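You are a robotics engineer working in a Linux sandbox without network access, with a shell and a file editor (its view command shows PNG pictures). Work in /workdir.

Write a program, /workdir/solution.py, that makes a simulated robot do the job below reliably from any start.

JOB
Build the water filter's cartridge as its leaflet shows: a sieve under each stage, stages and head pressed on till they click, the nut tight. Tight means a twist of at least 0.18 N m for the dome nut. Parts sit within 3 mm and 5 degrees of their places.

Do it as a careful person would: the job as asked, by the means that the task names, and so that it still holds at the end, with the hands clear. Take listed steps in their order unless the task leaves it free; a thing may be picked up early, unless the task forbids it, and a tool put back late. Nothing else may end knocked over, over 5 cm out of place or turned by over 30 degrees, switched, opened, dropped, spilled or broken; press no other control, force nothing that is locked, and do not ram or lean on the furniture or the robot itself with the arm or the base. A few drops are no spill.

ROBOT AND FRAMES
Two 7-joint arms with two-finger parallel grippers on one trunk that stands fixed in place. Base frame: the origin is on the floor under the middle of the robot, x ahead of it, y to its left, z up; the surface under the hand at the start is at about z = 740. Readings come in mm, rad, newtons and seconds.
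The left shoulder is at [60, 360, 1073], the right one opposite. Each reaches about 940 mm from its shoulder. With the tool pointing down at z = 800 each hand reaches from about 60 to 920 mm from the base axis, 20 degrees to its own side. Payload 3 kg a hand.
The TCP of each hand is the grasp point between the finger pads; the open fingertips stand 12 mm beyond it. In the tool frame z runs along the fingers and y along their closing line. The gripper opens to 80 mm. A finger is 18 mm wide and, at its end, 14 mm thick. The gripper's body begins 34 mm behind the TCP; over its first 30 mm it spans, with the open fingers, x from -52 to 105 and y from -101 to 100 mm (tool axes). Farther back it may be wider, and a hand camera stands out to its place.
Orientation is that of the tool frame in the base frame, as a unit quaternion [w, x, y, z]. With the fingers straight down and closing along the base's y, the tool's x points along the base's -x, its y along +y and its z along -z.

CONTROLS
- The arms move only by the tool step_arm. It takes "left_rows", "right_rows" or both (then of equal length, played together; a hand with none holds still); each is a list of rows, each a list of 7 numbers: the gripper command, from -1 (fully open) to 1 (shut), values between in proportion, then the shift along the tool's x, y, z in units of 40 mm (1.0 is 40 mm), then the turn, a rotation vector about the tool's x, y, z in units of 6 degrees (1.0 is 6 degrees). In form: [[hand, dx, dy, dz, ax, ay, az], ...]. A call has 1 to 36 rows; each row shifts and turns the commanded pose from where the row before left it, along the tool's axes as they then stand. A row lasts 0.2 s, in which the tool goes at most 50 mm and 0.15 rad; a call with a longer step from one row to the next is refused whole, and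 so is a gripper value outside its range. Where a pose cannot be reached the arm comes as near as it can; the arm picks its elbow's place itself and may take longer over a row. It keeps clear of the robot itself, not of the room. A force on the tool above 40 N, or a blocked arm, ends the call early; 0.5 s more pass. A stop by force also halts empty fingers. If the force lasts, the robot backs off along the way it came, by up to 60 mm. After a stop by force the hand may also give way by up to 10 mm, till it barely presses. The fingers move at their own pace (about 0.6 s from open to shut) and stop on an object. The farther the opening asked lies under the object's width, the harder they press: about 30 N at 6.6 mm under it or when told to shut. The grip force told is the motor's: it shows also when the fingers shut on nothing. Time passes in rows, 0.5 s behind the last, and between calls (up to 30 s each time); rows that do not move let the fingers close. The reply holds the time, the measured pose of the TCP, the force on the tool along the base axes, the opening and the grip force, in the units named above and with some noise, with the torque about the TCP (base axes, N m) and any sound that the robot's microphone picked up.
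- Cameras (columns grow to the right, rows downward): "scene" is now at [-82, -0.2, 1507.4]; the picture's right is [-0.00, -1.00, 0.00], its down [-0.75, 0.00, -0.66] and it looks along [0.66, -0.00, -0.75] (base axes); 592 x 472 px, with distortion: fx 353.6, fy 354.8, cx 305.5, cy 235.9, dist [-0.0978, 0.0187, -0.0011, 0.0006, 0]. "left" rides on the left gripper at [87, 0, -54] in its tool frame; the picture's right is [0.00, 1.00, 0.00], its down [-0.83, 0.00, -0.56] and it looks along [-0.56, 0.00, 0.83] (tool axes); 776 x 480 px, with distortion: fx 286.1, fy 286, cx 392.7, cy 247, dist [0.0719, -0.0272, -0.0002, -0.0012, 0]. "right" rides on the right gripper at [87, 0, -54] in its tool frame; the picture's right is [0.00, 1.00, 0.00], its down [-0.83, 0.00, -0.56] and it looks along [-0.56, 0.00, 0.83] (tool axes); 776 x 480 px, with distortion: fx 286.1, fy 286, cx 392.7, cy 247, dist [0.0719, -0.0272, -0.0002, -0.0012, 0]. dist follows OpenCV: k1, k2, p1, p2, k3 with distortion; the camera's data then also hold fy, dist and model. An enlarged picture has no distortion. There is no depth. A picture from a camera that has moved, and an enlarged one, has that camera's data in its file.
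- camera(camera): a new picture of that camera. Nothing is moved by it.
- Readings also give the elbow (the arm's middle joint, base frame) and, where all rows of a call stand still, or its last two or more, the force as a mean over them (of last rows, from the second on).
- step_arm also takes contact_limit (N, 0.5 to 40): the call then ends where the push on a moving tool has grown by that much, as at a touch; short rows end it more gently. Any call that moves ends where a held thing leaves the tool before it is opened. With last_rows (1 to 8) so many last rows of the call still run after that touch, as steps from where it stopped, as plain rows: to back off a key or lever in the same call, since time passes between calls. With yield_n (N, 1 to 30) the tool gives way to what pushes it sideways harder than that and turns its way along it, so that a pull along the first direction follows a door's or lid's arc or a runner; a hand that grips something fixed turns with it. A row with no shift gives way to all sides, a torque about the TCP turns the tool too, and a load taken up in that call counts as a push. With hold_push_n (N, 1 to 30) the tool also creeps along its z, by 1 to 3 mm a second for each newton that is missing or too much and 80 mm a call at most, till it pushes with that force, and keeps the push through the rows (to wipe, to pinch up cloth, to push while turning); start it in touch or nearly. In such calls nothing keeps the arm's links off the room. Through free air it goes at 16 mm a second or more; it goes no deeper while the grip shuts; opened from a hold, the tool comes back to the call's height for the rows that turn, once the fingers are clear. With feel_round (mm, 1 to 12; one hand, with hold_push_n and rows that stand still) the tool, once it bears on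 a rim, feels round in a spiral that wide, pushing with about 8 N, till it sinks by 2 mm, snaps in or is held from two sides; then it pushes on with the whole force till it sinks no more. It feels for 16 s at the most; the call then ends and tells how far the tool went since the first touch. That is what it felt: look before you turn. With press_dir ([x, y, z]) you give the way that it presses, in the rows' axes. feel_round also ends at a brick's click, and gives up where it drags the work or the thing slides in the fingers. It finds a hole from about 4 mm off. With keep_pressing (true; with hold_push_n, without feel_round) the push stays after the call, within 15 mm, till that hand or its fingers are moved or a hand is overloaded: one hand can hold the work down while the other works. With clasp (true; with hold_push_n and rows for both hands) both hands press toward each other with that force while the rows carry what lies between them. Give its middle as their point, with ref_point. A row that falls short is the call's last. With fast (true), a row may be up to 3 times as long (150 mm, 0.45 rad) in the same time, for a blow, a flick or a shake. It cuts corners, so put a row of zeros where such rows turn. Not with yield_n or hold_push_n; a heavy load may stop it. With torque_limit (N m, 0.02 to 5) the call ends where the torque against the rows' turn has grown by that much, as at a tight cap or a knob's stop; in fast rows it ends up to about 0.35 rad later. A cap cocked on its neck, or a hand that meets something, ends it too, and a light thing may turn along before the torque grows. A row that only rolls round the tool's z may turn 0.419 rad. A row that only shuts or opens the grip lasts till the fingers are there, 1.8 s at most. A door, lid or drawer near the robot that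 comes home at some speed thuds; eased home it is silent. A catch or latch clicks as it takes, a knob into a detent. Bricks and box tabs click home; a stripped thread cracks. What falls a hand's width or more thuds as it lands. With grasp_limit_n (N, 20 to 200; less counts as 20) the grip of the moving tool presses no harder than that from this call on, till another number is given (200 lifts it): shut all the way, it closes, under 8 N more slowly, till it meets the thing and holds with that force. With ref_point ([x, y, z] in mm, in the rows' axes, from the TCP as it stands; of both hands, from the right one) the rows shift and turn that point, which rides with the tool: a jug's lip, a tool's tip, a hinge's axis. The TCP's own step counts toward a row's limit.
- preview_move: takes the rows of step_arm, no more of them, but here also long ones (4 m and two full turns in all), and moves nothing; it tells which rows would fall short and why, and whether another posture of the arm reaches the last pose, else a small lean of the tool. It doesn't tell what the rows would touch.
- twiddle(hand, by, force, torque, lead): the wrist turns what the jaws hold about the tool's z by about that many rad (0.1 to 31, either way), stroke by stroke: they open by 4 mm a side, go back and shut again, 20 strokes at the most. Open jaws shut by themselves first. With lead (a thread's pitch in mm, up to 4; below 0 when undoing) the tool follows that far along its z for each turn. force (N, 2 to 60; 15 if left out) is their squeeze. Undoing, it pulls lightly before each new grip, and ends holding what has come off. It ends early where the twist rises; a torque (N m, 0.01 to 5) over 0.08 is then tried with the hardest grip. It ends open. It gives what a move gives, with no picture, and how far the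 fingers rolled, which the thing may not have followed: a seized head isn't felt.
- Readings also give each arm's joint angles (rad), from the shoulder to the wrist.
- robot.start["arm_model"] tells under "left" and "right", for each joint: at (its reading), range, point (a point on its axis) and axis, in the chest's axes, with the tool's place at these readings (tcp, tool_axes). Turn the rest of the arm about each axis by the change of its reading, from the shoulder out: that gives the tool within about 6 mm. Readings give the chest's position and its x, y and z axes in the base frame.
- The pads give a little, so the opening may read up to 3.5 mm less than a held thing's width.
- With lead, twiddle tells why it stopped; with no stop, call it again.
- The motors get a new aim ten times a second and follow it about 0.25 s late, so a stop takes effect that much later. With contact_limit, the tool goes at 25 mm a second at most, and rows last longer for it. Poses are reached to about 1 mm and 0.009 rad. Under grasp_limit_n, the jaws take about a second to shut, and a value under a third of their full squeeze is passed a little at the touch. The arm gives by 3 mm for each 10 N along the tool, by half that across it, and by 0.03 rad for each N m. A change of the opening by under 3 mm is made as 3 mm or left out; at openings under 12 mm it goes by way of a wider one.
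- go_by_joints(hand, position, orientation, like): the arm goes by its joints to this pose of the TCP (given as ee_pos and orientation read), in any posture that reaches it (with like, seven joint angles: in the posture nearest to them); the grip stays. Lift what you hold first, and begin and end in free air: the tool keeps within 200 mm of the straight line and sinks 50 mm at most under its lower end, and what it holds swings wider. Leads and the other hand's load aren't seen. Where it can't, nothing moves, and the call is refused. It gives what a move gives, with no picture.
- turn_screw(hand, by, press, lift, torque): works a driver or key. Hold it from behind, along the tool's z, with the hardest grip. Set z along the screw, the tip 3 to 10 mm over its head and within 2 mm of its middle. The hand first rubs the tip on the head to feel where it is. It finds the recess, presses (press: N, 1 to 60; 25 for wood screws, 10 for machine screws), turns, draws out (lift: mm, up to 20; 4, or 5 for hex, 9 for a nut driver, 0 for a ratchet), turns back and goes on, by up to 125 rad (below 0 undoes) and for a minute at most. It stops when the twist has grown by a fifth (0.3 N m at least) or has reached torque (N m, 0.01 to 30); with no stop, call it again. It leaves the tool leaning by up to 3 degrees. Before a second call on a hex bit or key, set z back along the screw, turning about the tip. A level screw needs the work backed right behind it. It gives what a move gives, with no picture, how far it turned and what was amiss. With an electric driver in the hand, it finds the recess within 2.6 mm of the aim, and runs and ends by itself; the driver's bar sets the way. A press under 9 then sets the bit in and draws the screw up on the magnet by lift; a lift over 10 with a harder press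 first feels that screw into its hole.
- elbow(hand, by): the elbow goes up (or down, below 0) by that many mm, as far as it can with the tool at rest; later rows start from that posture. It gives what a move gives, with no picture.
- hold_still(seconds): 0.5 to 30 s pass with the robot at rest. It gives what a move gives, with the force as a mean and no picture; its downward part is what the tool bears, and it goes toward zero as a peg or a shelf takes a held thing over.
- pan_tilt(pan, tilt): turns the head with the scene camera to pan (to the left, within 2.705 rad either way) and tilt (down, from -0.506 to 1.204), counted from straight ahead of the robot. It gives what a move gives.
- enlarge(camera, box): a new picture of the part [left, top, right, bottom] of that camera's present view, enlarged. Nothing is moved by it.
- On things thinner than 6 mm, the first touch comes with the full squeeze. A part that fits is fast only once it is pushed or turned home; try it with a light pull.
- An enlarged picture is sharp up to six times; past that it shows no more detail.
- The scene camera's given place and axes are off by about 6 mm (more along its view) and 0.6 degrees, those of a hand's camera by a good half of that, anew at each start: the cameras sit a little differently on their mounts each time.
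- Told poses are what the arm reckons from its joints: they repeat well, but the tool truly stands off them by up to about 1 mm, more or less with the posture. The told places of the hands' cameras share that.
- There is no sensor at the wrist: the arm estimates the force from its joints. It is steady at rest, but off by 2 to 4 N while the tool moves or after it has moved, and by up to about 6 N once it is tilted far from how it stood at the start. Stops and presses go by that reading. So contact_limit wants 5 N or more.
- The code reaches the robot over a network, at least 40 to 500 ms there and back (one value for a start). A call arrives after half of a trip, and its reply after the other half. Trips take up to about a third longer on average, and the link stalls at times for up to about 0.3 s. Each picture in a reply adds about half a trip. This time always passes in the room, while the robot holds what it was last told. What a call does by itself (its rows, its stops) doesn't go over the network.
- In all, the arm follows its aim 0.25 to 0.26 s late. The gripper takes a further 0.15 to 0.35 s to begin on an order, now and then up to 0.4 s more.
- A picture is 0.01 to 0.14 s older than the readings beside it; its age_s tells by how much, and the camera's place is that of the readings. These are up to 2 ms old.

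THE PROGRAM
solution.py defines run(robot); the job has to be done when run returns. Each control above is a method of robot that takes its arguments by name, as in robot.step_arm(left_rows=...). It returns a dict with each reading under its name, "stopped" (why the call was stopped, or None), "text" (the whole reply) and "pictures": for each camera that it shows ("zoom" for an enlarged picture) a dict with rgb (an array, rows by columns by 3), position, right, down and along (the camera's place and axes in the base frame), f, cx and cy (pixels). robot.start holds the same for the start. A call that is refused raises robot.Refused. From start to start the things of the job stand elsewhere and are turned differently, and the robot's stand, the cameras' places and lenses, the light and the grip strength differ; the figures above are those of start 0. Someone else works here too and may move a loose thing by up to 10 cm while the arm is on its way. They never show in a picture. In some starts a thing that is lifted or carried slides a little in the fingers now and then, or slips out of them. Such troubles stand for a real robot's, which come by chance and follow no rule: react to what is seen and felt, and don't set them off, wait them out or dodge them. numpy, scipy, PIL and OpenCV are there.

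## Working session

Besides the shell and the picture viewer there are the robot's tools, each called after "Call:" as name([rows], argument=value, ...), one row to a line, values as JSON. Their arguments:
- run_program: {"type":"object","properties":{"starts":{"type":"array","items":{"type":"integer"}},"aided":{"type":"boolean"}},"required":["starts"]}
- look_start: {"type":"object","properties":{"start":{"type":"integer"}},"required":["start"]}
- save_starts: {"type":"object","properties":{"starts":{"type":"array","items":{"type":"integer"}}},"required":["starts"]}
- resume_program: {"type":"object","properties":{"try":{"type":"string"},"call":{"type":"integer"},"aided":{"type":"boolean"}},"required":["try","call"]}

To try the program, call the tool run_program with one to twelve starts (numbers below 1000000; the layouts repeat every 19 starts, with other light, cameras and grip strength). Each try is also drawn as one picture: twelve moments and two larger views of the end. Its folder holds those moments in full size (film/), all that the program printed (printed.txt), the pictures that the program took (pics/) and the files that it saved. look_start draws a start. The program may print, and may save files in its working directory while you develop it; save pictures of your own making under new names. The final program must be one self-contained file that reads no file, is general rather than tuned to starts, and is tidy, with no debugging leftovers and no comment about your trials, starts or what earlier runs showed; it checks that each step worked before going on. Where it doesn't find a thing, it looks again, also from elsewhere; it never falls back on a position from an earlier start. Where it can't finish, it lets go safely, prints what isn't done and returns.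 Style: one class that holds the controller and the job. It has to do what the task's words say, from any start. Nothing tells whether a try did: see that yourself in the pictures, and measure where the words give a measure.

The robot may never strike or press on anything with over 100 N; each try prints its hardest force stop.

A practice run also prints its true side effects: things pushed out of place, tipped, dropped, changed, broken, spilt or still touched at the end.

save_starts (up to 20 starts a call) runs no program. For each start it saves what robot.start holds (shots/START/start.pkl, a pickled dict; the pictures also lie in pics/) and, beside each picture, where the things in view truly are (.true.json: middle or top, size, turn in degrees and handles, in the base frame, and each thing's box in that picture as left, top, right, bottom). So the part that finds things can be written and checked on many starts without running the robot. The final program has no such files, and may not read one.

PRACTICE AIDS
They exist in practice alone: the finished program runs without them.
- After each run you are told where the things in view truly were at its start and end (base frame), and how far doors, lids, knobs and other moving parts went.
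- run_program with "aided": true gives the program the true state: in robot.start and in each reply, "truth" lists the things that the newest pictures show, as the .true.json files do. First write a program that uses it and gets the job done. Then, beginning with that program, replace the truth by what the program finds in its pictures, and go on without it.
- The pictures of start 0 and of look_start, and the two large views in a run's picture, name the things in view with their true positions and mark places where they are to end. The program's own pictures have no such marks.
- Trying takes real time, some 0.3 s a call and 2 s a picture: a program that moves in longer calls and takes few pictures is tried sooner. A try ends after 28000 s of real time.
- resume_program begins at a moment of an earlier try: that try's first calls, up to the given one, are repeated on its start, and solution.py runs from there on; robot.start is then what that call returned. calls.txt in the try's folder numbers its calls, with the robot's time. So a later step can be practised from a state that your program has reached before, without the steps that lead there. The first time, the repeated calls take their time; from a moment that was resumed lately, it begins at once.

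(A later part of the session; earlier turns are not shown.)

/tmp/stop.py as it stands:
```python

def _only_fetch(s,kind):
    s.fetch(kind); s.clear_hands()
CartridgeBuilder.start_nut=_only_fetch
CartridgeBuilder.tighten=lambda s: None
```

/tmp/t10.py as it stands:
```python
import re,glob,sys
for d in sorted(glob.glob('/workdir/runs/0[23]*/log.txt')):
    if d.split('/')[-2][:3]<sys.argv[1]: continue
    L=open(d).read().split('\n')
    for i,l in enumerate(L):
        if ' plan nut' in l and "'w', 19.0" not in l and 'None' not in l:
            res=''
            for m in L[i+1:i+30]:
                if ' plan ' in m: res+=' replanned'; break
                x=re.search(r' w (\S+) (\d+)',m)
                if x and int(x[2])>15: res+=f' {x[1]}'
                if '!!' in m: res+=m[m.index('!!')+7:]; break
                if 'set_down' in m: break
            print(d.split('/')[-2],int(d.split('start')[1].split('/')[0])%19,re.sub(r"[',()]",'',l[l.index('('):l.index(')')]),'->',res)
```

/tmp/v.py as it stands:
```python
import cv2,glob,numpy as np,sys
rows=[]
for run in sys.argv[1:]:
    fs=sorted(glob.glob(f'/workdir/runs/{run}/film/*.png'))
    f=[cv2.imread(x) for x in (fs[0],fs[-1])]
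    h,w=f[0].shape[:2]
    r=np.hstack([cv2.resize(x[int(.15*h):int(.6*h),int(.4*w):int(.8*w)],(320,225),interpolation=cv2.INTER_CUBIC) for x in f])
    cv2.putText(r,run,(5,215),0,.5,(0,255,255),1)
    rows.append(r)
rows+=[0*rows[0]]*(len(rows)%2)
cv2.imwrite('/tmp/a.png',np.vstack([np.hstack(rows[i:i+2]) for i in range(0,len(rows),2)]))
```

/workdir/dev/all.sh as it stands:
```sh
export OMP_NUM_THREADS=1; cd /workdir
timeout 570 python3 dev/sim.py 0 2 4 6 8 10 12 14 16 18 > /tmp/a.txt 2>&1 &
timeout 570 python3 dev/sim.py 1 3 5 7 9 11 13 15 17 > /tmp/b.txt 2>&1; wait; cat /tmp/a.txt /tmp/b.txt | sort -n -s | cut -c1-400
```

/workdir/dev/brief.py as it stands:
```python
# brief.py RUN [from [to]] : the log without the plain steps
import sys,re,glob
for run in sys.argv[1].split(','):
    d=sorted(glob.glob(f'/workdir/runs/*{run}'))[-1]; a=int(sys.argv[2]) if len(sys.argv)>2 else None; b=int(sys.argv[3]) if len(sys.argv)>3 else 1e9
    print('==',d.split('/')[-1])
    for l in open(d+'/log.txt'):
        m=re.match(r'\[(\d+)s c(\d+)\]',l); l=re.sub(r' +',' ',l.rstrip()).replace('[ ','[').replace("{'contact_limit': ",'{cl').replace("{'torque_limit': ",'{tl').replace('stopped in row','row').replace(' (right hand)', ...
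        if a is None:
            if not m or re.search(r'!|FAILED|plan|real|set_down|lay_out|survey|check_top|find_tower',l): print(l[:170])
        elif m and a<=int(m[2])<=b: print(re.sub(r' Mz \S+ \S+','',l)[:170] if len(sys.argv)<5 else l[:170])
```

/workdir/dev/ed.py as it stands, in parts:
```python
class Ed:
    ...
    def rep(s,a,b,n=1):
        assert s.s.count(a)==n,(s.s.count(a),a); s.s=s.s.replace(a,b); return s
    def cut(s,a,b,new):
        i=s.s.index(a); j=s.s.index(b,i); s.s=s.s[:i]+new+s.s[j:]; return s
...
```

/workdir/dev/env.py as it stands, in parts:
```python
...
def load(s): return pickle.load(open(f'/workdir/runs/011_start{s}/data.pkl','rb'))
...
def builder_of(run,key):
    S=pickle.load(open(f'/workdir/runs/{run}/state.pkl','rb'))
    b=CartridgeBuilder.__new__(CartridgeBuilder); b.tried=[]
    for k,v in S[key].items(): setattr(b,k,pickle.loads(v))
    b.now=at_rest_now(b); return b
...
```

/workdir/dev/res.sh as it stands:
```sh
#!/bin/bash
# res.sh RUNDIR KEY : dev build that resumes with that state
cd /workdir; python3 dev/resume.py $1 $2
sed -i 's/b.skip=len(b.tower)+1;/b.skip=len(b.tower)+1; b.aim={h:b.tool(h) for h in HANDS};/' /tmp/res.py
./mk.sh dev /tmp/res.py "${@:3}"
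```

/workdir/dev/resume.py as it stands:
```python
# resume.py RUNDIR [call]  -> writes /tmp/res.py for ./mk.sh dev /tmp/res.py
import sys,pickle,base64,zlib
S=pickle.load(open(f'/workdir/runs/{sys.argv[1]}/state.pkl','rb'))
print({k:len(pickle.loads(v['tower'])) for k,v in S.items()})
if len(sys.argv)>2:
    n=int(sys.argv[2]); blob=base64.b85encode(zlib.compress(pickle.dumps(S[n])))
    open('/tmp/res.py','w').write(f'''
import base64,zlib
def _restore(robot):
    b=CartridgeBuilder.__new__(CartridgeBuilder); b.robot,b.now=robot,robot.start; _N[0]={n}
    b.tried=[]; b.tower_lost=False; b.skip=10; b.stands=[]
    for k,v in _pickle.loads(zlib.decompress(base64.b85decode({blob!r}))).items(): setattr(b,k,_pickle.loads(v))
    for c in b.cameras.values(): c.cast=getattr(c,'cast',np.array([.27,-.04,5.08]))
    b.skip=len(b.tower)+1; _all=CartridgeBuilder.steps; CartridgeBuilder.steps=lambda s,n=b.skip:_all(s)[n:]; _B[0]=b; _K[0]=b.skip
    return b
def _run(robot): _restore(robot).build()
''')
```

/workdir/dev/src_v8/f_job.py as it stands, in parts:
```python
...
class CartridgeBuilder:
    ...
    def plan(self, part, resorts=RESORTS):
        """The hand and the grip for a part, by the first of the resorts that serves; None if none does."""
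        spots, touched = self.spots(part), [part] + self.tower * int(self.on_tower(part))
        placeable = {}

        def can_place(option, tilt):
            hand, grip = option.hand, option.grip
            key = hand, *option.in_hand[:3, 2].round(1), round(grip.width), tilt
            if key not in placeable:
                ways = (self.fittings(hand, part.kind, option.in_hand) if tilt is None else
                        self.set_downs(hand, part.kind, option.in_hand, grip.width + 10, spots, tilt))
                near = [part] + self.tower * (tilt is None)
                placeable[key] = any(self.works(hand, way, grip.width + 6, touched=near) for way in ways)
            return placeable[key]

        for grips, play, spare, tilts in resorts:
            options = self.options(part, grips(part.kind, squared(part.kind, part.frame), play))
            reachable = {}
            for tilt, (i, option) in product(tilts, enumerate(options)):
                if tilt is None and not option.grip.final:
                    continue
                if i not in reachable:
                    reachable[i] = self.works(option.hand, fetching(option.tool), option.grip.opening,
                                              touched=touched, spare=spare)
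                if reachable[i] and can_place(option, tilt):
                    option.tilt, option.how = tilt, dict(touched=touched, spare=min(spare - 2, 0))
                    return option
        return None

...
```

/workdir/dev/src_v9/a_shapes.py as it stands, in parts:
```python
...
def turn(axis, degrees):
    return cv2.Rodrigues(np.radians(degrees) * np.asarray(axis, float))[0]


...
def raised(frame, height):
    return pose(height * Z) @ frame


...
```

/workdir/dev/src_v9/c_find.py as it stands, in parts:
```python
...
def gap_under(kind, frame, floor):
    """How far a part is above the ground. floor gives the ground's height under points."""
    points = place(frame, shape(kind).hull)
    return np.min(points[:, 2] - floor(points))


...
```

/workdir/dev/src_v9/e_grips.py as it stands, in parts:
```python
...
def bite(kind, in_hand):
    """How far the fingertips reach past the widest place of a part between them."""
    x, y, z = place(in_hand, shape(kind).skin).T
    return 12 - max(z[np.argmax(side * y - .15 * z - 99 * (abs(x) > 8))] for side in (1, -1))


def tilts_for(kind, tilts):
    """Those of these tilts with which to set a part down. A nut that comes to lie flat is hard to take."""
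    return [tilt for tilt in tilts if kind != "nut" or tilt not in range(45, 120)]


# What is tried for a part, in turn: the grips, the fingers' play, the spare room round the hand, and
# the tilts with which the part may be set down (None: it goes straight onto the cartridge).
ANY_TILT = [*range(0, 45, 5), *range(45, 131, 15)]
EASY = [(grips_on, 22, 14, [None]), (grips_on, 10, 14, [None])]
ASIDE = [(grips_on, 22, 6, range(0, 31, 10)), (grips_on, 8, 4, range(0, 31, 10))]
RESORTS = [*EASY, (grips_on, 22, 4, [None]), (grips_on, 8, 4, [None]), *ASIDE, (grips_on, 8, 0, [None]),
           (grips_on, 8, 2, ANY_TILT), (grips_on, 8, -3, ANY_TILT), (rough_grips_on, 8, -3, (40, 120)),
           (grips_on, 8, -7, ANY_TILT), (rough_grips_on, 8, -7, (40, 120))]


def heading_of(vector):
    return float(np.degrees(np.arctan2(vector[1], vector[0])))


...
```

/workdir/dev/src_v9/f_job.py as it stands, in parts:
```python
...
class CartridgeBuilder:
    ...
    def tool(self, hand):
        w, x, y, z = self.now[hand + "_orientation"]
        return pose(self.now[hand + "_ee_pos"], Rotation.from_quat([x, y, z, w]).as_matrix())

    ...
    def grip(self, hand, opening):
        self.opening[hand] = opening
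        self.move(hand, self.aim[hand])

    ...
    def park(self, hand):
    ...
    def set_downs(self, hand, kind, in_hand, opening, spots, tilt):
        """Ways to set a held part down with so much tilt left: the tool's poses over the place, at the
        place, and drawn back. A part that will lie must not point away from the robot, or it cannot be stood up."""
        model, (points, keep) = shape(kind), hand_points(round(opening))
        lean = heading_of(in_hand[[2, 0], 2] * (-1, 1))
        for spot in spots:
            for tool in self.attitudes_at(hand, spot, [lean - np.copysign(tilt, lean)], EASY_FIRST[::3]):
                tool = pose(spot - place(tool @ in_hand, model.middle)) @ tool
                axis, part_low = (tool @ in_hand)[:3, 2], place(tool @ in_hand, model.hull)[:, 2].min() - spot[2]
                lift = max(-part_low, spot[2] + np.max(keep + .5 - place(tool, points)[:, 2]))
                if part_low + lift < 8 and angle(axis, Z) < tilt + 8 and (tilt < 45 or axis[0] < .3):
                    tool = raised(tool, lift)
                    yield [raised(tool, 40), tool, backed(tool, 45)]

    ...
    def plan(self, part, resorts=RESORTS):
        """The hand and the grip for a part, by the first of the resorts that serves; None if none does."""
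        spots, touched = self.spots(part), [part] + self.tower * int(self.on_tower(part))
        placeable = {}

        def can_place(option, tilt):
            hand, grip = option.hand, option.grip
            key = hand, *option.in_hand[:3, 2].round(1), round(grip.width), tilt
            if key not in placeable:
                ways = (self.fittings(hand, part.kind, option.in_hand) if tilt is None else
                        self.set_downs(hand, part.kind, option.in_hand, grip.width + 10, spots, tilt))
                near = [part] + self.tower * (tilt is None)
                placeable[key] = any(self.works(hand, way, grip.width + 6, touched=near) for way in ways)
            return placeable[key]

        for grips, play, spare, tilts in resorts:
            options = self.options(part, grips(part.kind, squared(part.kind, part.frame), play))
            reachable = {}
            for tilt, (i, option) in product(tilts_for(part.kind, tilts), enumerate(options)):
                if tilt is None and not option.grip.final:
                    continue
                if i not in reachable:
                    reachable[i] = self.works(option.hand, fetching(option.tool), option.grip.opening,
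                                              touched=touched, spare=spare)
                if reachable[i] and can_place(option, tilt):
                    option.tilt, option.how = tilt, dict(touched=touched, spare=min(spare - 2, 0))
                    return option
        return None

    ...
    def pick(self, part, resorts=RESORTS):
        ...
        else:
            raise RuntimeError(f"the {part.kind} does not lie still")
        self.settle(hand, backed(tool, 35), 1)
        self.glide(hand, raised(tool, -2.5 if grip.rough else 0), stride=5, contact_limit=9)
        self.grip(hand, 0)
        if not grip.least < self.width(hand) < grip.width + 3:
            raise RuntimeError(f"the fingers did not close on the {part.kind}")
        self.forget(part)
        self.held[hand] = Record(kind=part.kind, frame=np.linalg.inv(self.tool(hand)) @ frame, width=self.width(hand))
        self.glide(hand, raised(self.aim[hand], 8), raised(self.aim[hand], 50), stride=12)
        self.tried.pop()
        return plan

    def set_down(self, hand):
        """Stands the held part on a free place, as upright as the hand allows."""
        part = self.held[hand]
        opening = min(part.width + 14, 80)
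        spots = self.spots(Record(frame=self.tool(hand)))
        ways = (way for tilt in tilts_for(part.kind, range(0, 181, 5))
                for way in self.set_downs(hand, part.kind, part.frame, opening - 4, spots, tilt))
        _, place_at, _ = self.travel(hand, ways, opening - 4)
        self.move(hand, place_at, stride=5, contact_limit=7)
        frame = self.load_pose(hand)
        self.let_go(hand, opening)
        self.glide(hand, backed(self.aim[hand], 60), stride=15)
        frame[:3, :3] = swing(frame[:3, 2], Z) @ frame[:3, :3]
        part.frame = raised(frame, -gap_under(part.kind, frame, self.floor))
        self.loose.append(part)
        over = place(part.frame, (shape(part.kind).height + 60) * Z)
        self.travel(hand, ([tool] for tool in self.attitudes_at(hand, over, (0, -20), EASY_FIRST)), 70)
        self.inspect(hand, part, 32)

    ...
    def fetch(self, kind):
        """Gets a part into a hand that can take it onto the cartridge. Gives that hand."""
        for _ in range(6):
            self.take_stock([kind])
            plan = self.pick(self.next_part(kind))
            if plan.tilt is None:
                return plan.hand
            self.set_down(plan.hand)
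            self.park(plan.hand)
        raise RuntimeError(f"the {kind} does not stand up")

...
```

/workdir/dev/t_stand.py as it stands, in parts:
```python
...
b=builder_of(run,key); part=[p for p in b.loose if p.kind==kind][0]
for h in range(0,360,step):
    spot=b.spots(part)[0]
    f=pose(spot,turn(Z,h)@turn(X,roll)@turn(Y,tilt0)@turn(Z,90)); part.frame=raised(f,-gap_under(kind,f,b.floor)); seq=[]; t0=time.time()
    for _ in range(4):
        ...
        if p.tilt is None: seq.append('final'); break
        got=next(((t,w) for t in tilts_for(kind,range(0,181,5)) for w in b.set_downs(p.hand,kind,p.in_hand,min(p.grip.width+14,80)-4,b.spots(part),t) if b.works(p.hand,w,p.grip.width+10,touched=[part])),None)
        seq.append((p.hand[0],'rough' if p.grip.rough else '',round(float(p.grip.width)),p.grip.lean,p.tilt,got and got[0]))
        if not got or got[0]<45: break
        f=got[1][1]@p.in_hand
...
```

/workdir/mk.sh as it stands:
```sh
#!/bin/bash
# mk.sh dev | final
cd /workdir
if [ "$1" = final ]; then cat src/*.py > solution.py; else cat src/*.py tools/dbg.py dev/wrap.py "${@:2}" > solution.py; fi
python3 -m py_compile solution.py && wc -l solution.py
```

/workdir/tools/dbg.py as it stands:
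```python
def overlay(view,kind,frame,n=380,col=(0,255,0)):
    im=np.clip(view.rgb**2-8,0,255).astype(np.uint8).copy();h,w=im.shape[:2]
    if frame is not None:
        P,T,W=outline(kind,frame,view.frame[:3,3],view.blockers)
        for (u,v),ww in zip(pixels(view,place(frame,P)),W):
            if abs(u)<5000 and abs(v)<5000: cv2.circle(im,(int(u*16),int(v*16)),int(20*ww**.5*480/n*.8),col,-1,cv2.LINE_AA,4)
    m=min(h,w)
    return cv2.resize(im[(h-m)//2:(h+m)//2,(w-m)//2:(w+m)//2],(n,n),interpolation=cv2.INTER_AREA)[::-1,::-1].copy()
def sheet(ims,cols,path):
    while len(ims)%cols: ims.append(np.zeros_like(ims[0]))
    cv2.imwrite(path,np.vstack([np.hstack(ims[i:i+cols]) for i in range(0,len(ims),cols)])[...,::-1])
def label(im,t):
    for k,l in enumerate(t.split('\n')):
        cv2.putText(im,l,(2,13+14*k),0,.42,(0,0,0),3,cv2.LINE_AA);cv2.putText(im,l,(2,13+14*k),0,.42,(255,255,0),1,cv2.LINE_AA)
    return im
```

```bash
cd /workdir && python3 - <<'E'
exec(open('/workdir/dev/ed.py').read())
with Ed('src/e_grips.py') as e:
    e.cut('def tilts_for','def heading_of','''# What is tried for a part, in turn: the grips, the fingers' play, the spare room round the hand, and
# the tilts with which the part may be set down (None: it goes straight onto the cartridge).
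STANDING, LYING = [*range(0, 45, 5)], [*range(45, 131, 15)]
EASY = [(grips_on, 22, 14, [None]), (grips_on, 10, 14, [None])]
ASIDE = [(grips_on, 22, 6, range(0, 31, 10)), (grips_on, 8, 4, range(0, 31, 10))]
RESORTS = [*EASY, (grips_on, 22, 4, [None]), (grips_on, 8, 4, [None]), *ASIDE, (grips_on, 8, 0, [None]),
           (grips_on, 8, 2, STANDING), (rough_grips_on, 8, 4, [40]), (grips_on, 8, 2, LYING),
           (grips_on, 8, -3, STANDING + LYING), (rough_grips_on, 8, -3, [40, 120]),
           (grips_on, 8, -7, STANDING + LYING), (rough_grips_on, 8, -7, [40, 120])]


''')
with Ed('src/f_job.py') as e:
    e.rep('product(tilts_for(part.kind, tilts), enumerate(options))','product(tilts, enumerate(options))')
    e.rep('(tilt < 45 or axis[0] < .3)','(tilt < 50 or axis[0] < .3)')
    e.rep('''        self.held[hand] = Record(kind=part.kind, frame=np.linalg.inv(self.tool(hand)) @ frame, width=self.width(hand))
''','''        self.held[hand] = Record(kind=part.kind, frame=np.linalg.inv(self.tool(hand)) @ frame,
                                 width=self.width(hand), rough=grip.rough)
''')
    e.rep('''        """Stands the held part on a free place, as upright as the hand allows."""
''','''        """Stands the held part on a free place, as upright as the hand allows. From a rough grip it is
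        not laid flat, where it would be hard to take again."""
''')
    e.rep('''ways = (way for tilt in tilts_for(part.kind, range(0, 181, 5))
''','''ways = (way for tilt in range(0, 181, 5) if not (part.rough and 45 < tilt < 120)
''')
with Ed('dev/t_stand.py') as e:
    e.rep("for t in tilts_for(kind,range(0,181,5))","for t in range(0,181,5) if not(p.grip.rough and 45<t<120)")
    e.rep("got[0]<45","got[0]<50")
    e.rep("turn(X,roll)@turn(Y,tilt0)@turn(Z,90)); part.frame=raised(f,-gap_under(kind,f,b.floor))","turn(X,roll+R.normal(0,1.2))@turn(Y,tilt0+R.normal(-.5,1))@turn(Z,90)); part.frame=raised(f,R.uniform(-1.6,.5)-gap_under(kind,f,b.floor))")
    e.rep("for h in range(0,360,step):","R=np.random.default_rng(1)\nfor h in range(0,360,step):")
    e.rep("p.grip.lean,p.tilt,","p.grip.lean,round(float(np.degrees(np.arcsin(p.in_hand[1,2])))),round(float(bite(kind,p.in_hand)),1),p.tilt,")
E
grep -n "held\[" dev/sim.py | head; export OMP_NUM_THREADS=1; (timeout 560 python3 dev/t_stand.py 037_start302 nut 124 0 15 > /tmp/o1 2>&1 &  timeout 560 python3 dev/t_stand.py 033_start154 nut 90 20 30 > /tmp/o2 2>&1; wait); cat /tmp/o1 /tmp/o2
```

```text
37:        if s.held[h]: depth=min(depth,s.above(h,s.seat(s.held[h].kind)[0])); s.clicks+=force>25
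46:        part=s.held[h]; s.drop=None; super().set_down(h); F=s.drop
52:        if s.held[h]: s.drop=s.load_pose(h)
0 [ 510.   -233.52  740.  ] [('r', '', 42, 115, 0, 4.3, 60, 60), ('r', '', 42, -75, 0, 5.8, 40, 40)] 55
15 [ 510.   -233.52  740.  ] [('r', '', 42, 115, 0, 4.5, 60, 60), ('r', '', 42, -75, 0, 5.8, 40, 40)] 54
30 [ 510.   -233.52  740.  ] [('r', '', 42, 110, 0, 4.6, 60, 55), ('r', '', 42, -75, 0, 5.8, 40, 40)] 53
45 [ 510.   -233.52  740.  ] [('l', '', 42, 105, 0, 4.5, 60, 50), ('r', '', 42, -75, 0, 5.8, 40, 40)] 54
60 [ 480.   -203.52  740.  ] [('r', '', 42, -75, 0, 4.8, 40, 40)] 2
75 [ 480.   -203.52  740.  ] [('r', '', 42, -75, 0, 5.0, 40, 40)] 2
90 [ 480.   -203.52  740.  ] [('r', '', 42, -75, 0, 5.4, 40, 40)] 3
105 [ 480.   -203.52  740.  ] [('r', '', 42, -75, 0, 6.0, 40, 40)] 4
120 [ 480.   -203.52  740.  ] [('r', '', 42, -70, 0, 4.8, 35, 35)] 1
135 [ 480.   -203.52  740.  ] [('r', '', 42, -75, 0, 5.9, 40, 40)] 5
150 [ 480.   -203.52  740.  ] [('r', '', 42, -75, 0, 5.7, 40, 40)] 5
165 [ 480.   -203.52  740.  ] [('r', '', 42, -75, 0, 6.0, 40, 40)] 5
180 [ 480.   -203.52  740.  ] [('r', '', 42, -75, 0, 5.0, 40, 40)] 3
195 [ 480.   -203.52  740.  ] [('l', '', 42, -75, 0, 5.8, 40, 40)] 5
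210 [ 480.   -203.52  740.  ] [('l', '', 42, -75, 0, 5.6, 40, 40)] 5
225 [ 480.   -203.52  740.  ] [('r', '', 42, -75, 0, 5.7, 40, 40)] 4
240 [ 480.   -203.52  740.  ] [('r', '', 42, -75, 0, 5.4, 40, 40)] 3
255 [ 480.   -203.52  740.  ] [('r', '', 42, -75, 0, 5.7, 40, 40)] 4
270 [ 480.   -203.52  740.  ] [('r', '', 42, -75, 0, 5.7, 40, 40)] 4
285 [ 480.   -203.52  740.  ] [('r', '', 42, -75, 0, 4.9, 40, 40)] 2
300 [ 480.   -203.52  740.  ] [('r', '', 42, -75, 0, 5.5, 40, 40)] 4
315 [ 480.   -203.52  740.  ] [('r', '', 42, -75, 0, 4.6, 40, 40)] 2
330 [ 480.   -203.52  740.  ] [('r', '', 42, -75, 0, 5.6, 40, 40)] 4
345 [ 480.   -203.52  740.  ] [('r', '', 42, 115, 0, 4.4, 60, 60), ('r', '', 42, -75, 0, 5.8, 40, 40)] 57
0 [ 480.   -267.16  740.  ] [('r', 'rough', 44, 20, 23, 6.7, 40, 40)] 6
30 [ 480.   -267.16  740.  ] [('r', 'rough', 43, 20, 15, 5.0, 40, 40)] 5
60 [ 480.   -267.16  740.  ] [('r', 'rough', 45, 20, 23, 7.6, 40, 40)] 6
90 [ 480.   -267.16  740.  ] [('r', 'rough', 44, 20, 22, 7.4, 40, 40)] 7
120 [ 480.   -267.16  740.  ] [('r', 'rough', 42, 0, 23, 1.9, 40, 35)] 7
150 [ 480.   -267.16  740.  ] [('r', 'rough', 43, -10, -15, 3.9, 40, 30)] 5
180 [ 480.   -267.16  740.  ] [('r', 'rough', 45, -10, -22, 5.5, 40, 30)] 4
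210 [ 480.   -267.16  740.  ] [('r', 'rough', 45, -10, -23, 5.5, 40, 30)] 4
240 [ 480.   -267.16  740.  ] [('r', 'rough', 45, -10, -22, 5.7, 40, 30)] 4
270 [ 480.   -267.16  740.  ] [('r', 'rough', 45, -10, -22, 5.5, 40, 30)] 5
300 [ 480.   -267.16  740.  ] [('r', 'rough', 45, -10, -23, 5.6, 40, 35)] 4
330 [ 480.   -267.16  740.  ] [('r', 'rough', 45, -10, -23, 5.6, 40, 30)] 5
```

```bash
cd /workdir && cat > /tmp/t12.py <<'E'
exec(open('/workdir/dev/env.py').read())
run='037_start302'; S=pickle.load(open(f'/workdir/runs/{run}/state.pkl','rb'))
key=[k for k,v in S.items() if len(pickle.loads(v['tower']))==12][0]; print(key)
b=builder_of(run,key); part=b.loose[0]
V=[v for v in pickle.load(open(f'/workdir/runs/{run}/views.pkl','rb')) if v.get('kind')=='nut' and v['tag']=='inspect']
for v in V[2:24:3]:
    f=part.frame=v['frame']; t=time.time(); p=b.plan(part)
    print(v['call'],f[:3,3],round(heading_of(f[:3,2])),(p.hand[0],'rough' if p.grip.rough else '',round(float(p.grip.width)),p.grip.lean,round(float(np.degrees(np.arcsin(p.in_hand[1,2])))),round(float(bite('nut',p.in_hand)),1),p.tilt),round(time.time()-t))
E
OMP_NUM_THREADS=1 python3 /tmp/t12.py; python3 dev/brief.py 037_start302 470 480
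```

```text
412
432 [ 507.18 -237.3   752.73] 78 ('r', '', 42, -80, 0, 4.8, 45) 47
452 [ 512.75 -241.55  752.57] 90 ('l', 'rough', 42, -30, 6, 5.5, 40) 18
473 [ 509.59 -241.33  752.22] 92 ('l', 'rough', 42, -30, 5, 5.4, 40) 16
493 [ 510.66 -239.55  752.3 ] 91 ('l', 'rough', 42, -30, 5, 5.5, 40) 16
514 [ 510.92 -240.62  752.38] 91 ('l', 'rough', 42, -30, 6, 5.5, 40) 16
534 [ 509.55 -242.18  752.53] 92 ('l', 'rough', 42, -30, 5, 5.7, 40) 18
554 [ 510.87 -241.66  752.52] 90 ('l', 'rough', 42, -30, 6, 5.5, 40) 17
573 [ 511.8  -241.3   752.62] 91 ('l', 'rough', 42, -30, 5, 5.7, 40) 17
== 037_start302
[844s c470] step r 11 [509.6 -242.8 820.3] F [0.8 -1.1 -0.8] w 70.6 0
[845s c471] hold_still None
[845s c472] seek#92 inspect nut mark 0.65 score 1193 at [509.5 -241.3 752.1] tilt 124.1 vs guess [0.4 1.2 12.1]
[845s c473] seek#93 inspect nut mark 0.67 score 1294 at [509.6 -241.3 752.2] tilt 123.2 vs guess [0.1 -0. 0.1]
[852s c474] step r 9 [400.2 -449.8 1100.3] F [-0.1 -1.8 -2. ] w 70.6 0
[852s c475] go_by_joints None
[854s c476] hold_still None
[854s c478] pick nut
[854s c478] plan nut ('right', 'w', 41.7, 'open', 50, 'lean', -115, 'slope', 8, 'heading', -269, 'tilt', 120, 'spare', 0) 0.9s
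[858s c479] step r 12 [509.2 -221.8 814.3] F [-0.4 -3.5 -0.2] w 49.3 0
[859s c480] hold_still None
```

```bash
cd /workdir && bash dev/res.sh 037_start302 412 /tmp/stop.py
```

```text
{53: 1, 91: 1, 116: 2, 144: 3, 170: 4, 195: 5, 225: 6, 248: 7, 274: 8, 299: 9, 322: 10, 387: 11, 412: 12, 1058: 13, 1140: 13, 1147: 13}
1878 solution.py
```

Call:
resume_program(try="037_start302", call=475)

```text
start 302: the program ran to its end; ended at 984 s after 60 calls; force stops 0; side effects: none; picture: runs/038_start302/film.png
truly, at the start (base frame, mm): sieve disc middle [690.0, 77.0, 758.0], turned -86.0 degrees; sieve disc middle [679.0, 161.0, 758.0], turned -86.0 degrees; sieve disc middle [603.0, 101.0, 758.0], turned -86.0 degrees; sieve disc middle [527.0, 174.0, 753.0], turned -133.0 degrees; rubber seal middle [629.0, -188.0, 762.0], turned -86.0 degrees; ceramic dome middle [721.0, -329.0, 774.0], turned 88.0 degrees; clay bead stage middle [821.0, -372.0, 775.0], turned 89.0 degrees; sand stage middle [636.0, 304.0, 770.0], turned -107.0 degrees; zeolite stage middle [843.0, -266.0, 775.0], turned 68.0 degrees; carbon stage middle [788.0, 128.0, 775.0], turned 118.0 degrees; cartridge head middle [480.0, 93.0, 760.0], turned -178.0 degrees; dome nut middle [887.0, -192.0, 749.0], turned -94.0 degrees; mineral stone cage middle [704.0, -47.0, 784.0], turned -86.0 degrees; filter parts board middle [704.0, -47.0, 750.0], turned -86.0 degrees
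truly, at the end (base frame, mm): sieve disc middle [708.0, -47.0, 808.0], turned -17.0 degrees; sieve disc middle [707.0, -48.0, 879.0], turned -106.0 degrees; sieve disc middle [708.0, -47.0, 844.0], turned -88.0 degrees; sieve disc middle [707.0, -48.0, 914.0], turned -125.0 degrees; rubber seal middle [708.0, -47.0, 974.0], turned -132.0 degrees; ceramic dome middle [707.0, -47.0, 999.0], turned 111.0 degrees; clay bead stage middle [708.0, -48.0, 829.0], turned 100.0 degrees; sand stage middle [708.0, -48.0, 864.0], turned -51.0 degrees; zeolite stage middle [708.0, -48.0, 899.0], turned 93.0 degrees; carbon stage middle [708.0, -48.0, 934.0], turned 101.0 degrees; cartridge head middle [708.0, -48.0, 988.0], turned 72.0 degrees; dome nut middle [510.0, -234.0, 750.0], turned -164.0 degrees
Setback: the nut is not where it was.
The cartridge is built.
```

```bash
cd /workdir && python3 /tmp/t10.py 038; python3 dev/brief.py 038_start302 412 460 | grep -v hold_still
```

```text
038_start302 17 right w 41.6 open 50 lean -20 slope 20 heading 8 tilt 120 spare -5 ->  the nut is not where it was
038_start302 17 right w 41.7 open 50 lean -75 slope 48 heading -269 tilt 40 spare 0 ->  40.3 40.3
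== 038_start302
[852s c414] pick nut
[852s c414] plan nut ('right', 'w', 41.6, 'open', 50, 'lean', -20, 'slope', 20, 'heading', 8, 'tilt', 120, 'spare', -5) 10.2s
[867s c415] step r 14 [864.2 -192.7 813.6] F [0.1 -3.7 0.4] w 49.3 0
[868s c417] seek#0 inspect nut mark 0.11 score 49 at [916.9 -216.3 748. ] tilt 94.9 vs guess [39.6 -24. -5. ]
[868s c417] !! pick the nut is not where it was
[874s c418] step r 14 [400.2 -449.5 1100.5] F [1.1 -1.5 -1.8] w 49.3 0
[874s c418] check_top nut
[878s c419] step r 12 [706. -46.3 1083.6] F [-0.2 -0.7 0. ] w 60.5 0
[879s c421] tower#1 dome [707.7 -46.9 976.5] 0.78
[879s c422] seek#2 check_top nut mark 0.34 score 296 at [709.8 -50.1 1043.8] tilt 137.4 vs guess [2.1 -3.1 22.1]
[879s c423] seek#3 check_top nut mark 0.39 score 567 at [698.7 -48.7 1057.7] tilt 142.6 vs guess [-9. -1.7 28.2]
[890s c424] step r 12 [400.8 -450.3 1100.5] F [-0.2 -1.9 -1.3] w 60.5 0
[891s c427] survey
[895s c428] step l 8 [599.4 193.4 1150.2] F [0.4 -1.2 -1.4] w 79.6 0
[897s c429] step r 6 [599.3 -288.8 1150.7] F [-0.9 -1.9 -1.6] w 79.9 0
[898s c432] board (np.float64(140.3297882080078), np.float64(340.02728271484375), 0) [702.6 -48.2] 4.2 [(array([865.8, 194.3]), 4.2), (array([906.9, -260.7]), 5.2)]
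[898s c433] seek#4 hunt nut mark 0.69 score 1445 at [508.3 -241.4 750.4] tilt 123.3 vs guess [1.4 -4.9 10.4]
[906s c434] step l 8 [399.8 450.6 1099.5] F [0. -0.6 0.2] w 79.6 0
[909s c435] step r 6 [400.9 -450.2 1100.8] F [-0.5 -2.3 -0.8] w 79.9 0
[909s c435] pick nut
[909s c435] plan nut ('right', 'w', 41.7, 'open', 50, 'lean', -75, 'slope', 48, 'heading', -269, 'tilt', 40, 'spare', 0) 4.0s
[916s c436] step r 13 [507.7 -183.1 797.3] F [-1.3 -5.5 -1.4] w 50.0 0
[917s c438] seek#5 inspect nut mark 0.71 score 1664 at [508.5 -241.9 753.1] tilt 122.9 vs guess [0. -0.1 -0.2]
[921s c439] step r 1 [507.1 -201.7 781.4] F [-0.6 -5.6 -0.4] w 50.0 0
[923s c440] step r 1 [506.2 -203.4 780.5] F [-0.5 -5.3 -1. ] w 50.0 0
[924s c441] step r 1 [507.5 -203.3 780.9] F [-1.3 -4.4 -2.2] w 50.0 0
[926s c442] step r 7 {cl9} [508.3 -229.3 757.3] F [-0.7 -3.7 0. ] w 50.0 0
[927s c443] step r 1 [508.2 -229.3 757.3] F [-0.7 -3.7 0. ] w 40.3 42
[928s c444] step r 5 [508. -229.2 807.2] F [-0.7 -5. -1.2] w 40.3 42
[928s c444] set_down right
[931s c445] step r 11 [510.4 -242.9 803.4] F [1.1 -2.6 -0.6] w 40.3 42
[934s c446] step r 9 {cl7} [510. -242.7 762.7] F [-0.2 -1.9 0.2] w 40.3 42
[934s c447] step r 1 [510.1 -242.7 762.7] F [-0.2 -1.7 0.2] w 54.4 0
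[936s c448] step r 5 [510.2 -278.3 812.2] F [0.3 -1.9 -1.1] w 54.4 0
[939s c449] step r 11 [510.1 -240.9 820.8] F [0.1 -2.9 -1.5] w 70.6 0
[940s c451] seek#6 inspect nut mark 0.77 score 1408 at [510.3 -248.5 740.1] tilt 0.3 vs guess [0.4 -8.4 0.1]
[940s c452] seek#7 inspect nut mark 0.77 score 1407 at [510.4 -248.5 740.1] tilt 0.2 vs guess [0.1 0. 0. ]
[948s c453] step r 9 [400.7 -452. 1099.3] F [-0.8 -2.9 -1.5] w 70.6 0
[949s c456] pick nut
[949s c456] plan nut ('right', 'w', 19.0, 'open', 41, 'lean', 0, 'slope', 0, 'heading', -181, 'tilt', None, 'spare', 0) 0.1s
[955s c457] step r 23 [510.3 -249.5 814.4] F [-1. -3.8 -0.2] w 41.4 0
[956s c459] seek#8 inspect nut mark 0.80 score 1589 at [509.5 -249. 739.8] tilt 0.1 vs guess [-0.8 -0.4 -0.4]
[960s c460] step r 1 [509.1 -249.1 790.4] F [-0.3 -2.8 0.7] w 41.4 0
```

```bash
cd /workdir && python3 - <<'E'
exec(open('/workdir/dev/ed.py').read())
with Ed('src/f_job.py') as e:
    e.rep('''            self.set_down(plan.hand)
            self.park(plan.hand)
''','''            if plan.tilt > 30:  # the part may fall back as it lay: then another grip is to be tried
                self.tried.append(plan)
            self.set_down(plan.hand)
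            self.park(plan.hand)
''')
E
python3 dev/brief.py 037_start144 | grep -v seek | cut -c1-140;  python3 dev/brief.py 037_start245 | grep -v seek | tail -22 | cut -c1-140; python3 /tmp/v.py 037_start245 037_start283 037_start302 037_start211 037_start230 037_start144
```

```text
== 037_start144
[5s c2] find_tower
[81s c34] survey
[145s c53] lay_out
[146s c56] plan dome ('right', 'w', 58.0, 'open', 80, 'lean', -5, 'slope', 5, 'heading', -15, 'tilt', 0, 'spare', 0) 0.3s
[171s c64] set_down right
[174s c66] !! set_down the dome left the hand
[180s c68] lay_out
[181s c71] survey
[196s c79] plan dome ('left', 'w', 58.0, 'open', 80, 'lean', -30, 'slope', 12, 'heading', -10, 'tilt', 0, 'spare', 0) 0.7s
[219s c87] set_down left
[196s c95] DONE lay_out
[238s c98] plan sieve ('left', 'w', 11.0, 'open', 33, 'lean', 0, 'slope', 0, 'heading', -60, 'tilt', None, 'spare', 0) 0.1s
[274s c123] plan clay stage ('right', 'w', 58.0, 'open', 80, 'lean', 0, 'slope', 18, 'heading', 2, 'tilt', None, 'spare', 0) 0.2s
[316s c150] plan sieve ('left', 'w', 11.0, 'open', 33, 'lean', 0, 'slope', 0, 'heading', -45, 'tilt', None, 'spare', 0) 0.1s
[352s c174] plan sand stage ('right', 'w', 58.0, 'open', 80, 'lean', -5, 'slope', 5, 'heading', 30, 'tilt', None, 'spare', 0) 0.2s
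[393s c199] plan sieve ('left', 'w', 11.0, 'open', 33, 'lean', 0, 'slope', 0, 'heading', -15, 'tilt', None, 'spare', 0) 0.1s
[431s c225] plan zeolite stage ('right', 'w', 58.0, 'open', 80, 'lean', 0, 'slope', 0, 'heading', 0, 'tilt', None, 'spare', 0) 0.2s
[449s c235] !! press_on the zeolite stage left the hand
[453s c237] check_top zeolite stage
[472s c246] survey
[489s c254] plan zeolite stage ('right', 'w', 58.0, 'open', 80, 'lean', 0, 'slope', 0, 'heading', 0, 'tilt', None, 'spare', 0) 0.2s
[525s c275] plan sieve ('left', 'w', 11.0, 'open', 33, 'lean', 0, 'slope', 2, 'heading', -26, 'tilt', None, 'spare', 0) 0.1s
[529s c279] plan sieve ('left', 'w', 11.0, 'open', 33, 'lean', 0, 'slope', 0, 'heading', -15, 'tilt', None, 'spare', 0) 0.1s
[568s c306] plan carbon stage ('left', 'w', 58.0, 'open', 80, 'lean', 0, 'slope', 0, 'heading', -15, 'tilt', None, 'spare', 0) 0.2s
[608s c330] plan head ('right', 'w', 10.0, 'open', 32, 'lean', 0, 'slope', 0, 'heading', 45, 'tilt', None, 'spare', 0) 0.2s
[644s c352] plan seal ('right', 'w', 41.8, 'open', 64, 'lean', 0, 'slope', 1, 'heading', 15, 'tilt', None, 'spare', 0) 0.1s
[687s c374] check_top seal
[697s c382] plan dome ('right', 'w', 58.0, 'open', 80, 'lean', 0, 'slope', 0, 'heading', 45, 'tilt', None, 'spare', 0) 0.2s
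[735s c404] plan nut ('right', 'w', 4.3, 'open', 12, 'lean', -10, 'slope', 7, 'heading', -86, 'tilt', 0, 'spare', 0) 0.2s
[747s c411] set_down right
[764s c423] plan nut ('right', 'w', 19.0, 'open', 41, 'lean', 0, 'slope', 0, 'heading', 17, 'tilt', None, 'spare', 0) 0.1s
[783s c433] !! start_nut the nut left the hand
[786s c435] check_top nut
[799s c444] survey
[814s c452] plan nut ('left', 'w', 22.4, 'open', 30, 'lean', 0, 'slope', 0, 'heading', 30, 'tilt', 120, 'spare', -5) 18.7s
[845s c460] set_down left
[868s c473] plan nut ('left', 'w', 19.0, 'open', 41, 'lean', 0, 'slope', 0, 'heading', -38, 'tilt', None, 'spare', 0) 0.1s
[872s c476] !! pick the nut is not where it was
[878s c477] check_top nut
[892s c486] survey
[906s c494] plan nut ('right', 'w', 19.0, 'open', 41, 'lean', 0, 'slope', 1, 'heading', -40, 'tilt', None, 'spare', 0) 0.1s
[1115s c616] real 2584 cpu 252
[506s c235] plan sieve ('right', 'w', 11.0, 'open', 33, 'lean', 0, 'slope', 0, 'heading', 45, 'tilt', None, 'spare', 0) 0.1s
[550s c261] plan carbon stage ('left', 'w', 58.0, 'open', 80, 'lean', 0, 'slope', 0, 'heading', -15, 'tilt', None, 'spare', 0) 0.2s
[596s c285] plan head ('left', 'w', 10.0, 'open', 32, 'lean', 0, 'slope', 0, 'heading', -30, 'tilt', None, 'spare', 0) 0.2s
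[640s c310] plan seal ('right', 'w', 41.8, 'open', 64, 'lean', 0, 'slope', 1, 'heading', 20, 'tilt', None, 'spare', 0) 0.2s
[689s c333] check_top seal
[702s c342] plan dome ('right', 'w', 58.0, 'open', 80, 'lean', 0, 'slope', 0, 'heading', 0, 'tilt', None, 'spare', 0) 0.2s
[745s c367] plan nut ('right', 'w', 41.6, 'open', 50, 'lean', -20, 'slope', 20, 'heading', 8, 'tilt', 120, 'spare', -5) 4.8s
[767s c375] set_down right
[790s c388] plan nut ('right', 'w', 41.7, 'open', 50, 'lean', -75, 'slope', 48, 'heading', 77, 'tilt', 40, 'spare', 0) 1.8s
[807s c396] set_down right
[829s c408] plan nut ('right', 'w', 19.0, 'open', 41, 'lean', 0, 'slope', 0, 'heading', 4, 'tilt', None, 'spare', 0) 0.1s
[847s c418] !! start_nut the nut left the hand
[851s c420] check_top nut
[866s c429] survey
[882s c437] plan nut ('right', 'w', 19.0, 'open', 41, 'lean', 0, 'slope', 1, 'heading', -21, 'tilt', None, 'spare', 0) 0.1s
[903s c447] !! start_nut the nut left the hand
[906s c449] check_top nut
[922s c458] survey
[939s c466] plan nut ('right', 'w', 4.3, 'open', 26, 'lean', 0, 'slope', 0, 'heading', -252, 'tilt', 0, 'spare', 0) 0.1s
[953s c473] set_down right
[972s c485] plan nut ('right', 'w', 19.0, 'open', 41, 'lean', 0, 'slope', 0, 'heading', 16, 'tilt', None, 'spare', 0) 0.1s
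[1200s c597] real 2468 cpu 259
```

View /tmp/a.png

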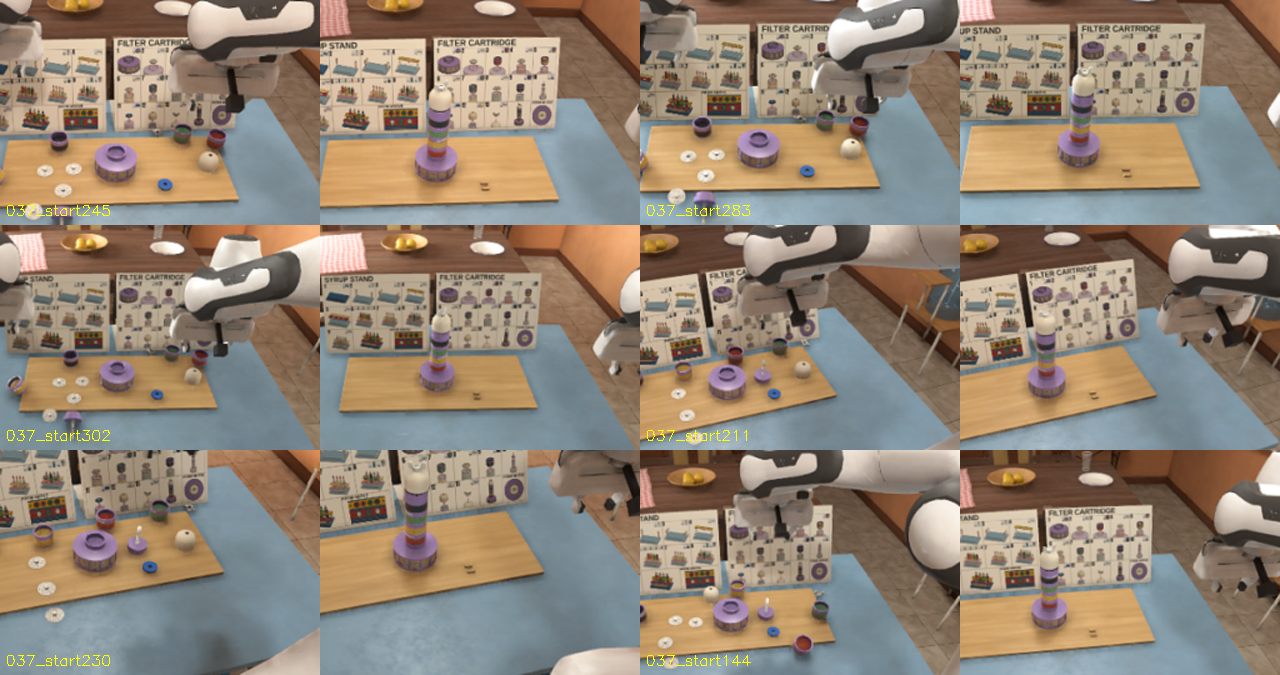

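```bash
cd /workdir && bash dev/all.sh 2>&1 | cut -c1-60,200-420 | tail -20; ./mk.sh final && awk 'length>120' solution.py | wc -l; grep -n "skip\|print(\|open(\|pickle\|truth\|TODO" solution.py; python3 -m pyflakes solution.py 2>&1 | head; sed -n 1,60p solution.py; grep -n "#" solution.py | cut -c1-150
```

```text
0 30s rows 2145 gbj 7 head:r w10 o32 lean85 sl28 tilt20 3s |
1 17s rows 2074 gbj 6 nut:r w4 o26 lean0 sl0 tilt0 0s | OK
2 70s rows 2160 gbj 7 nut:r w35 o43 lean30 sl30 tilt120 sp- 
3 23s rows 2193 gbj 8 *sieve:l w11 o33 lean0 sl0 tilt0 0s | 
4 36s rows 2186 gbj 10 *head:r w10 o32 lean-75 sl39 tilt20 3
5 14s rows 1978 gbj 8 OK
6 22s rows 2117 gbj 5 *sieve:l w11 o19 lean0 sl0 tilt0 0s | 
7 14s rows 1998 gbj 5 OK
8 21s rows 2110 gbj 5 *zeolite:l w58 o80 lean-5 sl5 tilt0 0s
9 20s rows 2175 gbj 8 *sieve:l w11 o33 lean0 sl0 tilt0 0s | 
10 29s rows 2135 gbj 7 nut:r w42 o50 lean-75 sl49 tilt40 3s 
11 22s rows 2154 gbj 8 *dome:r w58 o80 lean-5 sl5 tilt0 0s |
12 16s rows 2023 gbj 5 OK
13 27s rows 2247 gbj 7 *zeolite:r w58 o80 lean-10 sl10 tilt0
14 24s rows 2142 gbj 10 *head:r w10 o32 lean-65 sl36 tilt10 
15 14s rows 2034 gbj 5 OK
16 15s rows 2049 gbj 5 *nut:r w42 o50 lean15 sl15 tilt0 0s |
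17 60s rows 2373 gbj 9 [Setback: there is no clear way for t lies | nut:r w42 o50 lean50 sl50 tilt40 25s | slow ('nut',) 35 | OK
18 27s rows 2277 gbj 8 *carbon:l w58 o80 lean75 sl22 tilt20 
1778 solution.py
0
1758:                print(f"Setback: {setback}.")
1774:        print("Not done: " + ", ".join(step[0] for step in steps) if steps else "The cartridge is built.")
python3.13: No module named pyflakes
"""Builds the water filter's cartridge on its stone cage, step by step as the leaflet shows.

Lengths are in mm. A pose is a 4 x 4 matrix in the base frame. A part's own frame has
its origin in the middle of its foot and z along its axis, toward its top.
"""
from copy import copy
from functools import lru_cache
from itertools import islice, product
from types import SimpleNamespace as Record

import cv2
import numpy as np
from scipy.ndimage import gaussian_filter1d
from scipy.spatial import ConvexHull
from scipy.spatial.transform import Rotation

X, Y, Z = np.eye(3)
HANDS = ("left", "right")
OTHER = {"left": "right", "right": "left"}
DOWN = np.diag([-1., 1., -1.])
TABLE, BOARD = 740, 752

# The stages from the bottom up (leaflet steps 3, 5, 7 and 9), with the colours of their fillings.
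STAGES = {"clay stage": "red", "sand stage": "yellow", "zeolite stage": "green", "carbon stage": "black"}


def spigot():
    return [(19.5, 10, "purple"), (19.5, 0, "purple"), (23.2, 0, "purple"), (24.5, 1.2, "purple")]


def socket(floor, colour):
    return [(29, floor + 14.4, "purple"), (28.4, floor + 15, "purple"), (26.6, floor + 15, "purple"),
            (25.1, floor + 13.5, "purple"), (25.1, floor, colour), (0, floor, None)]


# Half sections of the parts: radius, height, and the colour of the face that begins there.
SECTIONS = {
    "cage": [(0, 0, None), (61.9, 0, None), (61.9, 44, "purple"), (29, 50, "purple")] + socket(50, "purple"),
    "sieve": [(0, 0, "white"), (23.7, 0, "white"), (23.7, 2, "white"), (6, 2, "white"), (6, 11.5, "white"),
              (5, 12.5, "white"), (0, 12.5, None)],
    "head": [(0, 10, "purple")] + spigot() + [
        (24.5, 10, "purple"), (28.85, 10, "purple"), (28.85, 23.9, "purple"), (27.9, 24.9, "purple"),
        (4.95, 25, "white"), (4.95, 81.7, "white"), (3.9, 83, "white"), (0, 83, None)],
    "seal": [(6.5, 0, "blue"), (20.9, 0, "blue"), (20.9, 4.6, "blue"), (20.5, 5, "blue"), (6.5, 5, "blue"),
             (5.5, 4, "blue"), (5.5, 1, "blue")],
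    "dome": [(8, 0, "white"), (28.2, 0, "white"), (28.9, .9, "white"), (28.95, 24, "white"), (27.3, 32, "white"),
             (23.2, 39.3, "white"), (16, 44, "white"), (5.6, 45.2, None), (5.6, 2, None)],
    "nut": [(5.9, 0, "white"), (9.85, 0, "white"), (9.85, 9.3, "white"), (9.4, 10, "white"), (5.25, 10, None),
            (5.25, .6, "white")],
    **{name: [(0, 10, colour)] + spigot() + [(24.5, 10, colour), (29, 10, colour), (29, 30.5, "purple")]
       + socket(30.5, colour) for name, colour in STAGES.items()},
}
WING = np.array([(9.5, 2.7), (18.15, 4.8), (20.85, 11.5), (19.1, 20.5), (13.1, 20.5), (7.4, 10)])
WING_HALF = 2.13
SEAL_STAND = (-15, -11, -8), (15, 11, 0)  # the two small blocks of the board that the seal lies on


# ---------------------------------------------------------------- poses

def unit(v):
23:# The stages from the bottom up (leaflet steps 3, 5, 7 and 9), with the colours of their fillings.
36:# Half sections of the parts: radius, height, and the colour of the face that begins there.
55:SEAL_STAND = (-15, -11, -8), (15, 11, 0)  # the two small blocks of the board that the seal lies on
58:# ---------------------------------------------------------------- poses
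122:# ---------------------------------------------------------------- shapes
267:# ---------------------------------------------------------------- fitting shapes to pictures
401:# ---------------------------------------------------------------- finding parts by their colours
403:# Each colour's tones (warmth, purpleness, lightness) with their spreads. Shiny walls mirror the wood.
415:FAIR, SURE = .42, .62  # marks of a find that is to be believed, and of one that needs no further search
447:    likely["black"] = likely["black"] + .7 * likely["white"]  # the carbon's top mirrors the lamps
478:    seen["white"] = np.maximum(seen["white"], .6 * seen["black"])  # in the hand's shadow it is dark grey
572:        leeway = 4 if kind == "seal" else 0  # it may lie on its stand
661:        if colour == "white":  # the lamps' glare on the table is white too, but has no sharp edges
670:# ---------------------------------------------------------------- the arm's kinematics
751:# ---------------------------------------------------------------- ways to hold the parts
754:ON_STUD = {"seal": 25, "dome": 30, "nut": 75.2}  # heights of their places above the head's foot
756:TIGHT = .34  # N m, safely over the 0.18 that is asked
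757:SHIFTS = [0 * X, 0 * X, .8 * X, .7 * Y - .4 * X, -.7 * Y - .4 * X]  # where a part is tried, in turn
760:EASY_FIRST = sorted(range(-165, 181, 15), key=abs)  # the tool's headings, counted from the arm's own
762:# For each kind: the spot that is gripped (x and z), how far beyond the TCP it lies, the width there,
763:# the tool's spins about the part and its leans about the closing line, and the leans with which the
764:# part can go onto the cartridge. The other grips serve to move a part or to stand it up.
826:        shift -= 4 * np.sign(lean)  # the lower corner of a leaning fingertip is to come beside the part
838:# What is tried for a part, in turn: the grips, the fingers' play, the spare room round the hand, and
839:# the tilts with which the part may be set down (None: it goes straight onto the cartridge).
857:# ---------------------------------------------------------------- the job
885:    # ------------------------------------------------------------ controls
919:                self.call("hold_still", seconds=1)  # the fingers or a slow joint may still be on their way
959:    # ------------------------------------------------------------ the room, and ways through it
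1075:    # ------------------------------------------------------------ looking
1079:        if not self.steady:  # a picture is a little older than the pose that is told with it
1094:        if point is None or point[2] < BOARD + 48:  # the cartridge stands out from all other things
1243:        if part.kind == "seal":  # the rubber is squeezed along the picture's width
1251:            frame = pose(-(slid @ sight) * sight) @ frame  # a small, squeezed part's size tells its distance badly
1279:    # ------------------------------------------------------------ choosing a grip
1383:    # ------------------------------------------------------------ handling
1453:            if plan.tilt > 30:  # the part may fall back as it lay: then another grip is to be tried
1538:        doubt = .13 if kind in ("dome", "nut") else 0  # they are as white as what they go onto
1592:    # ------------------------------------------------------------ the steps
1720:    # ------------------------------------------------------------ the whole job
```

```bash
cd /workdir && cp solution.py dev/final_v10.py && cp -r src dev/src_v10; md5sum solution.py
```

```text
b8a5c9cee8a476b2540e8877fb6c1210  solution.py
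```

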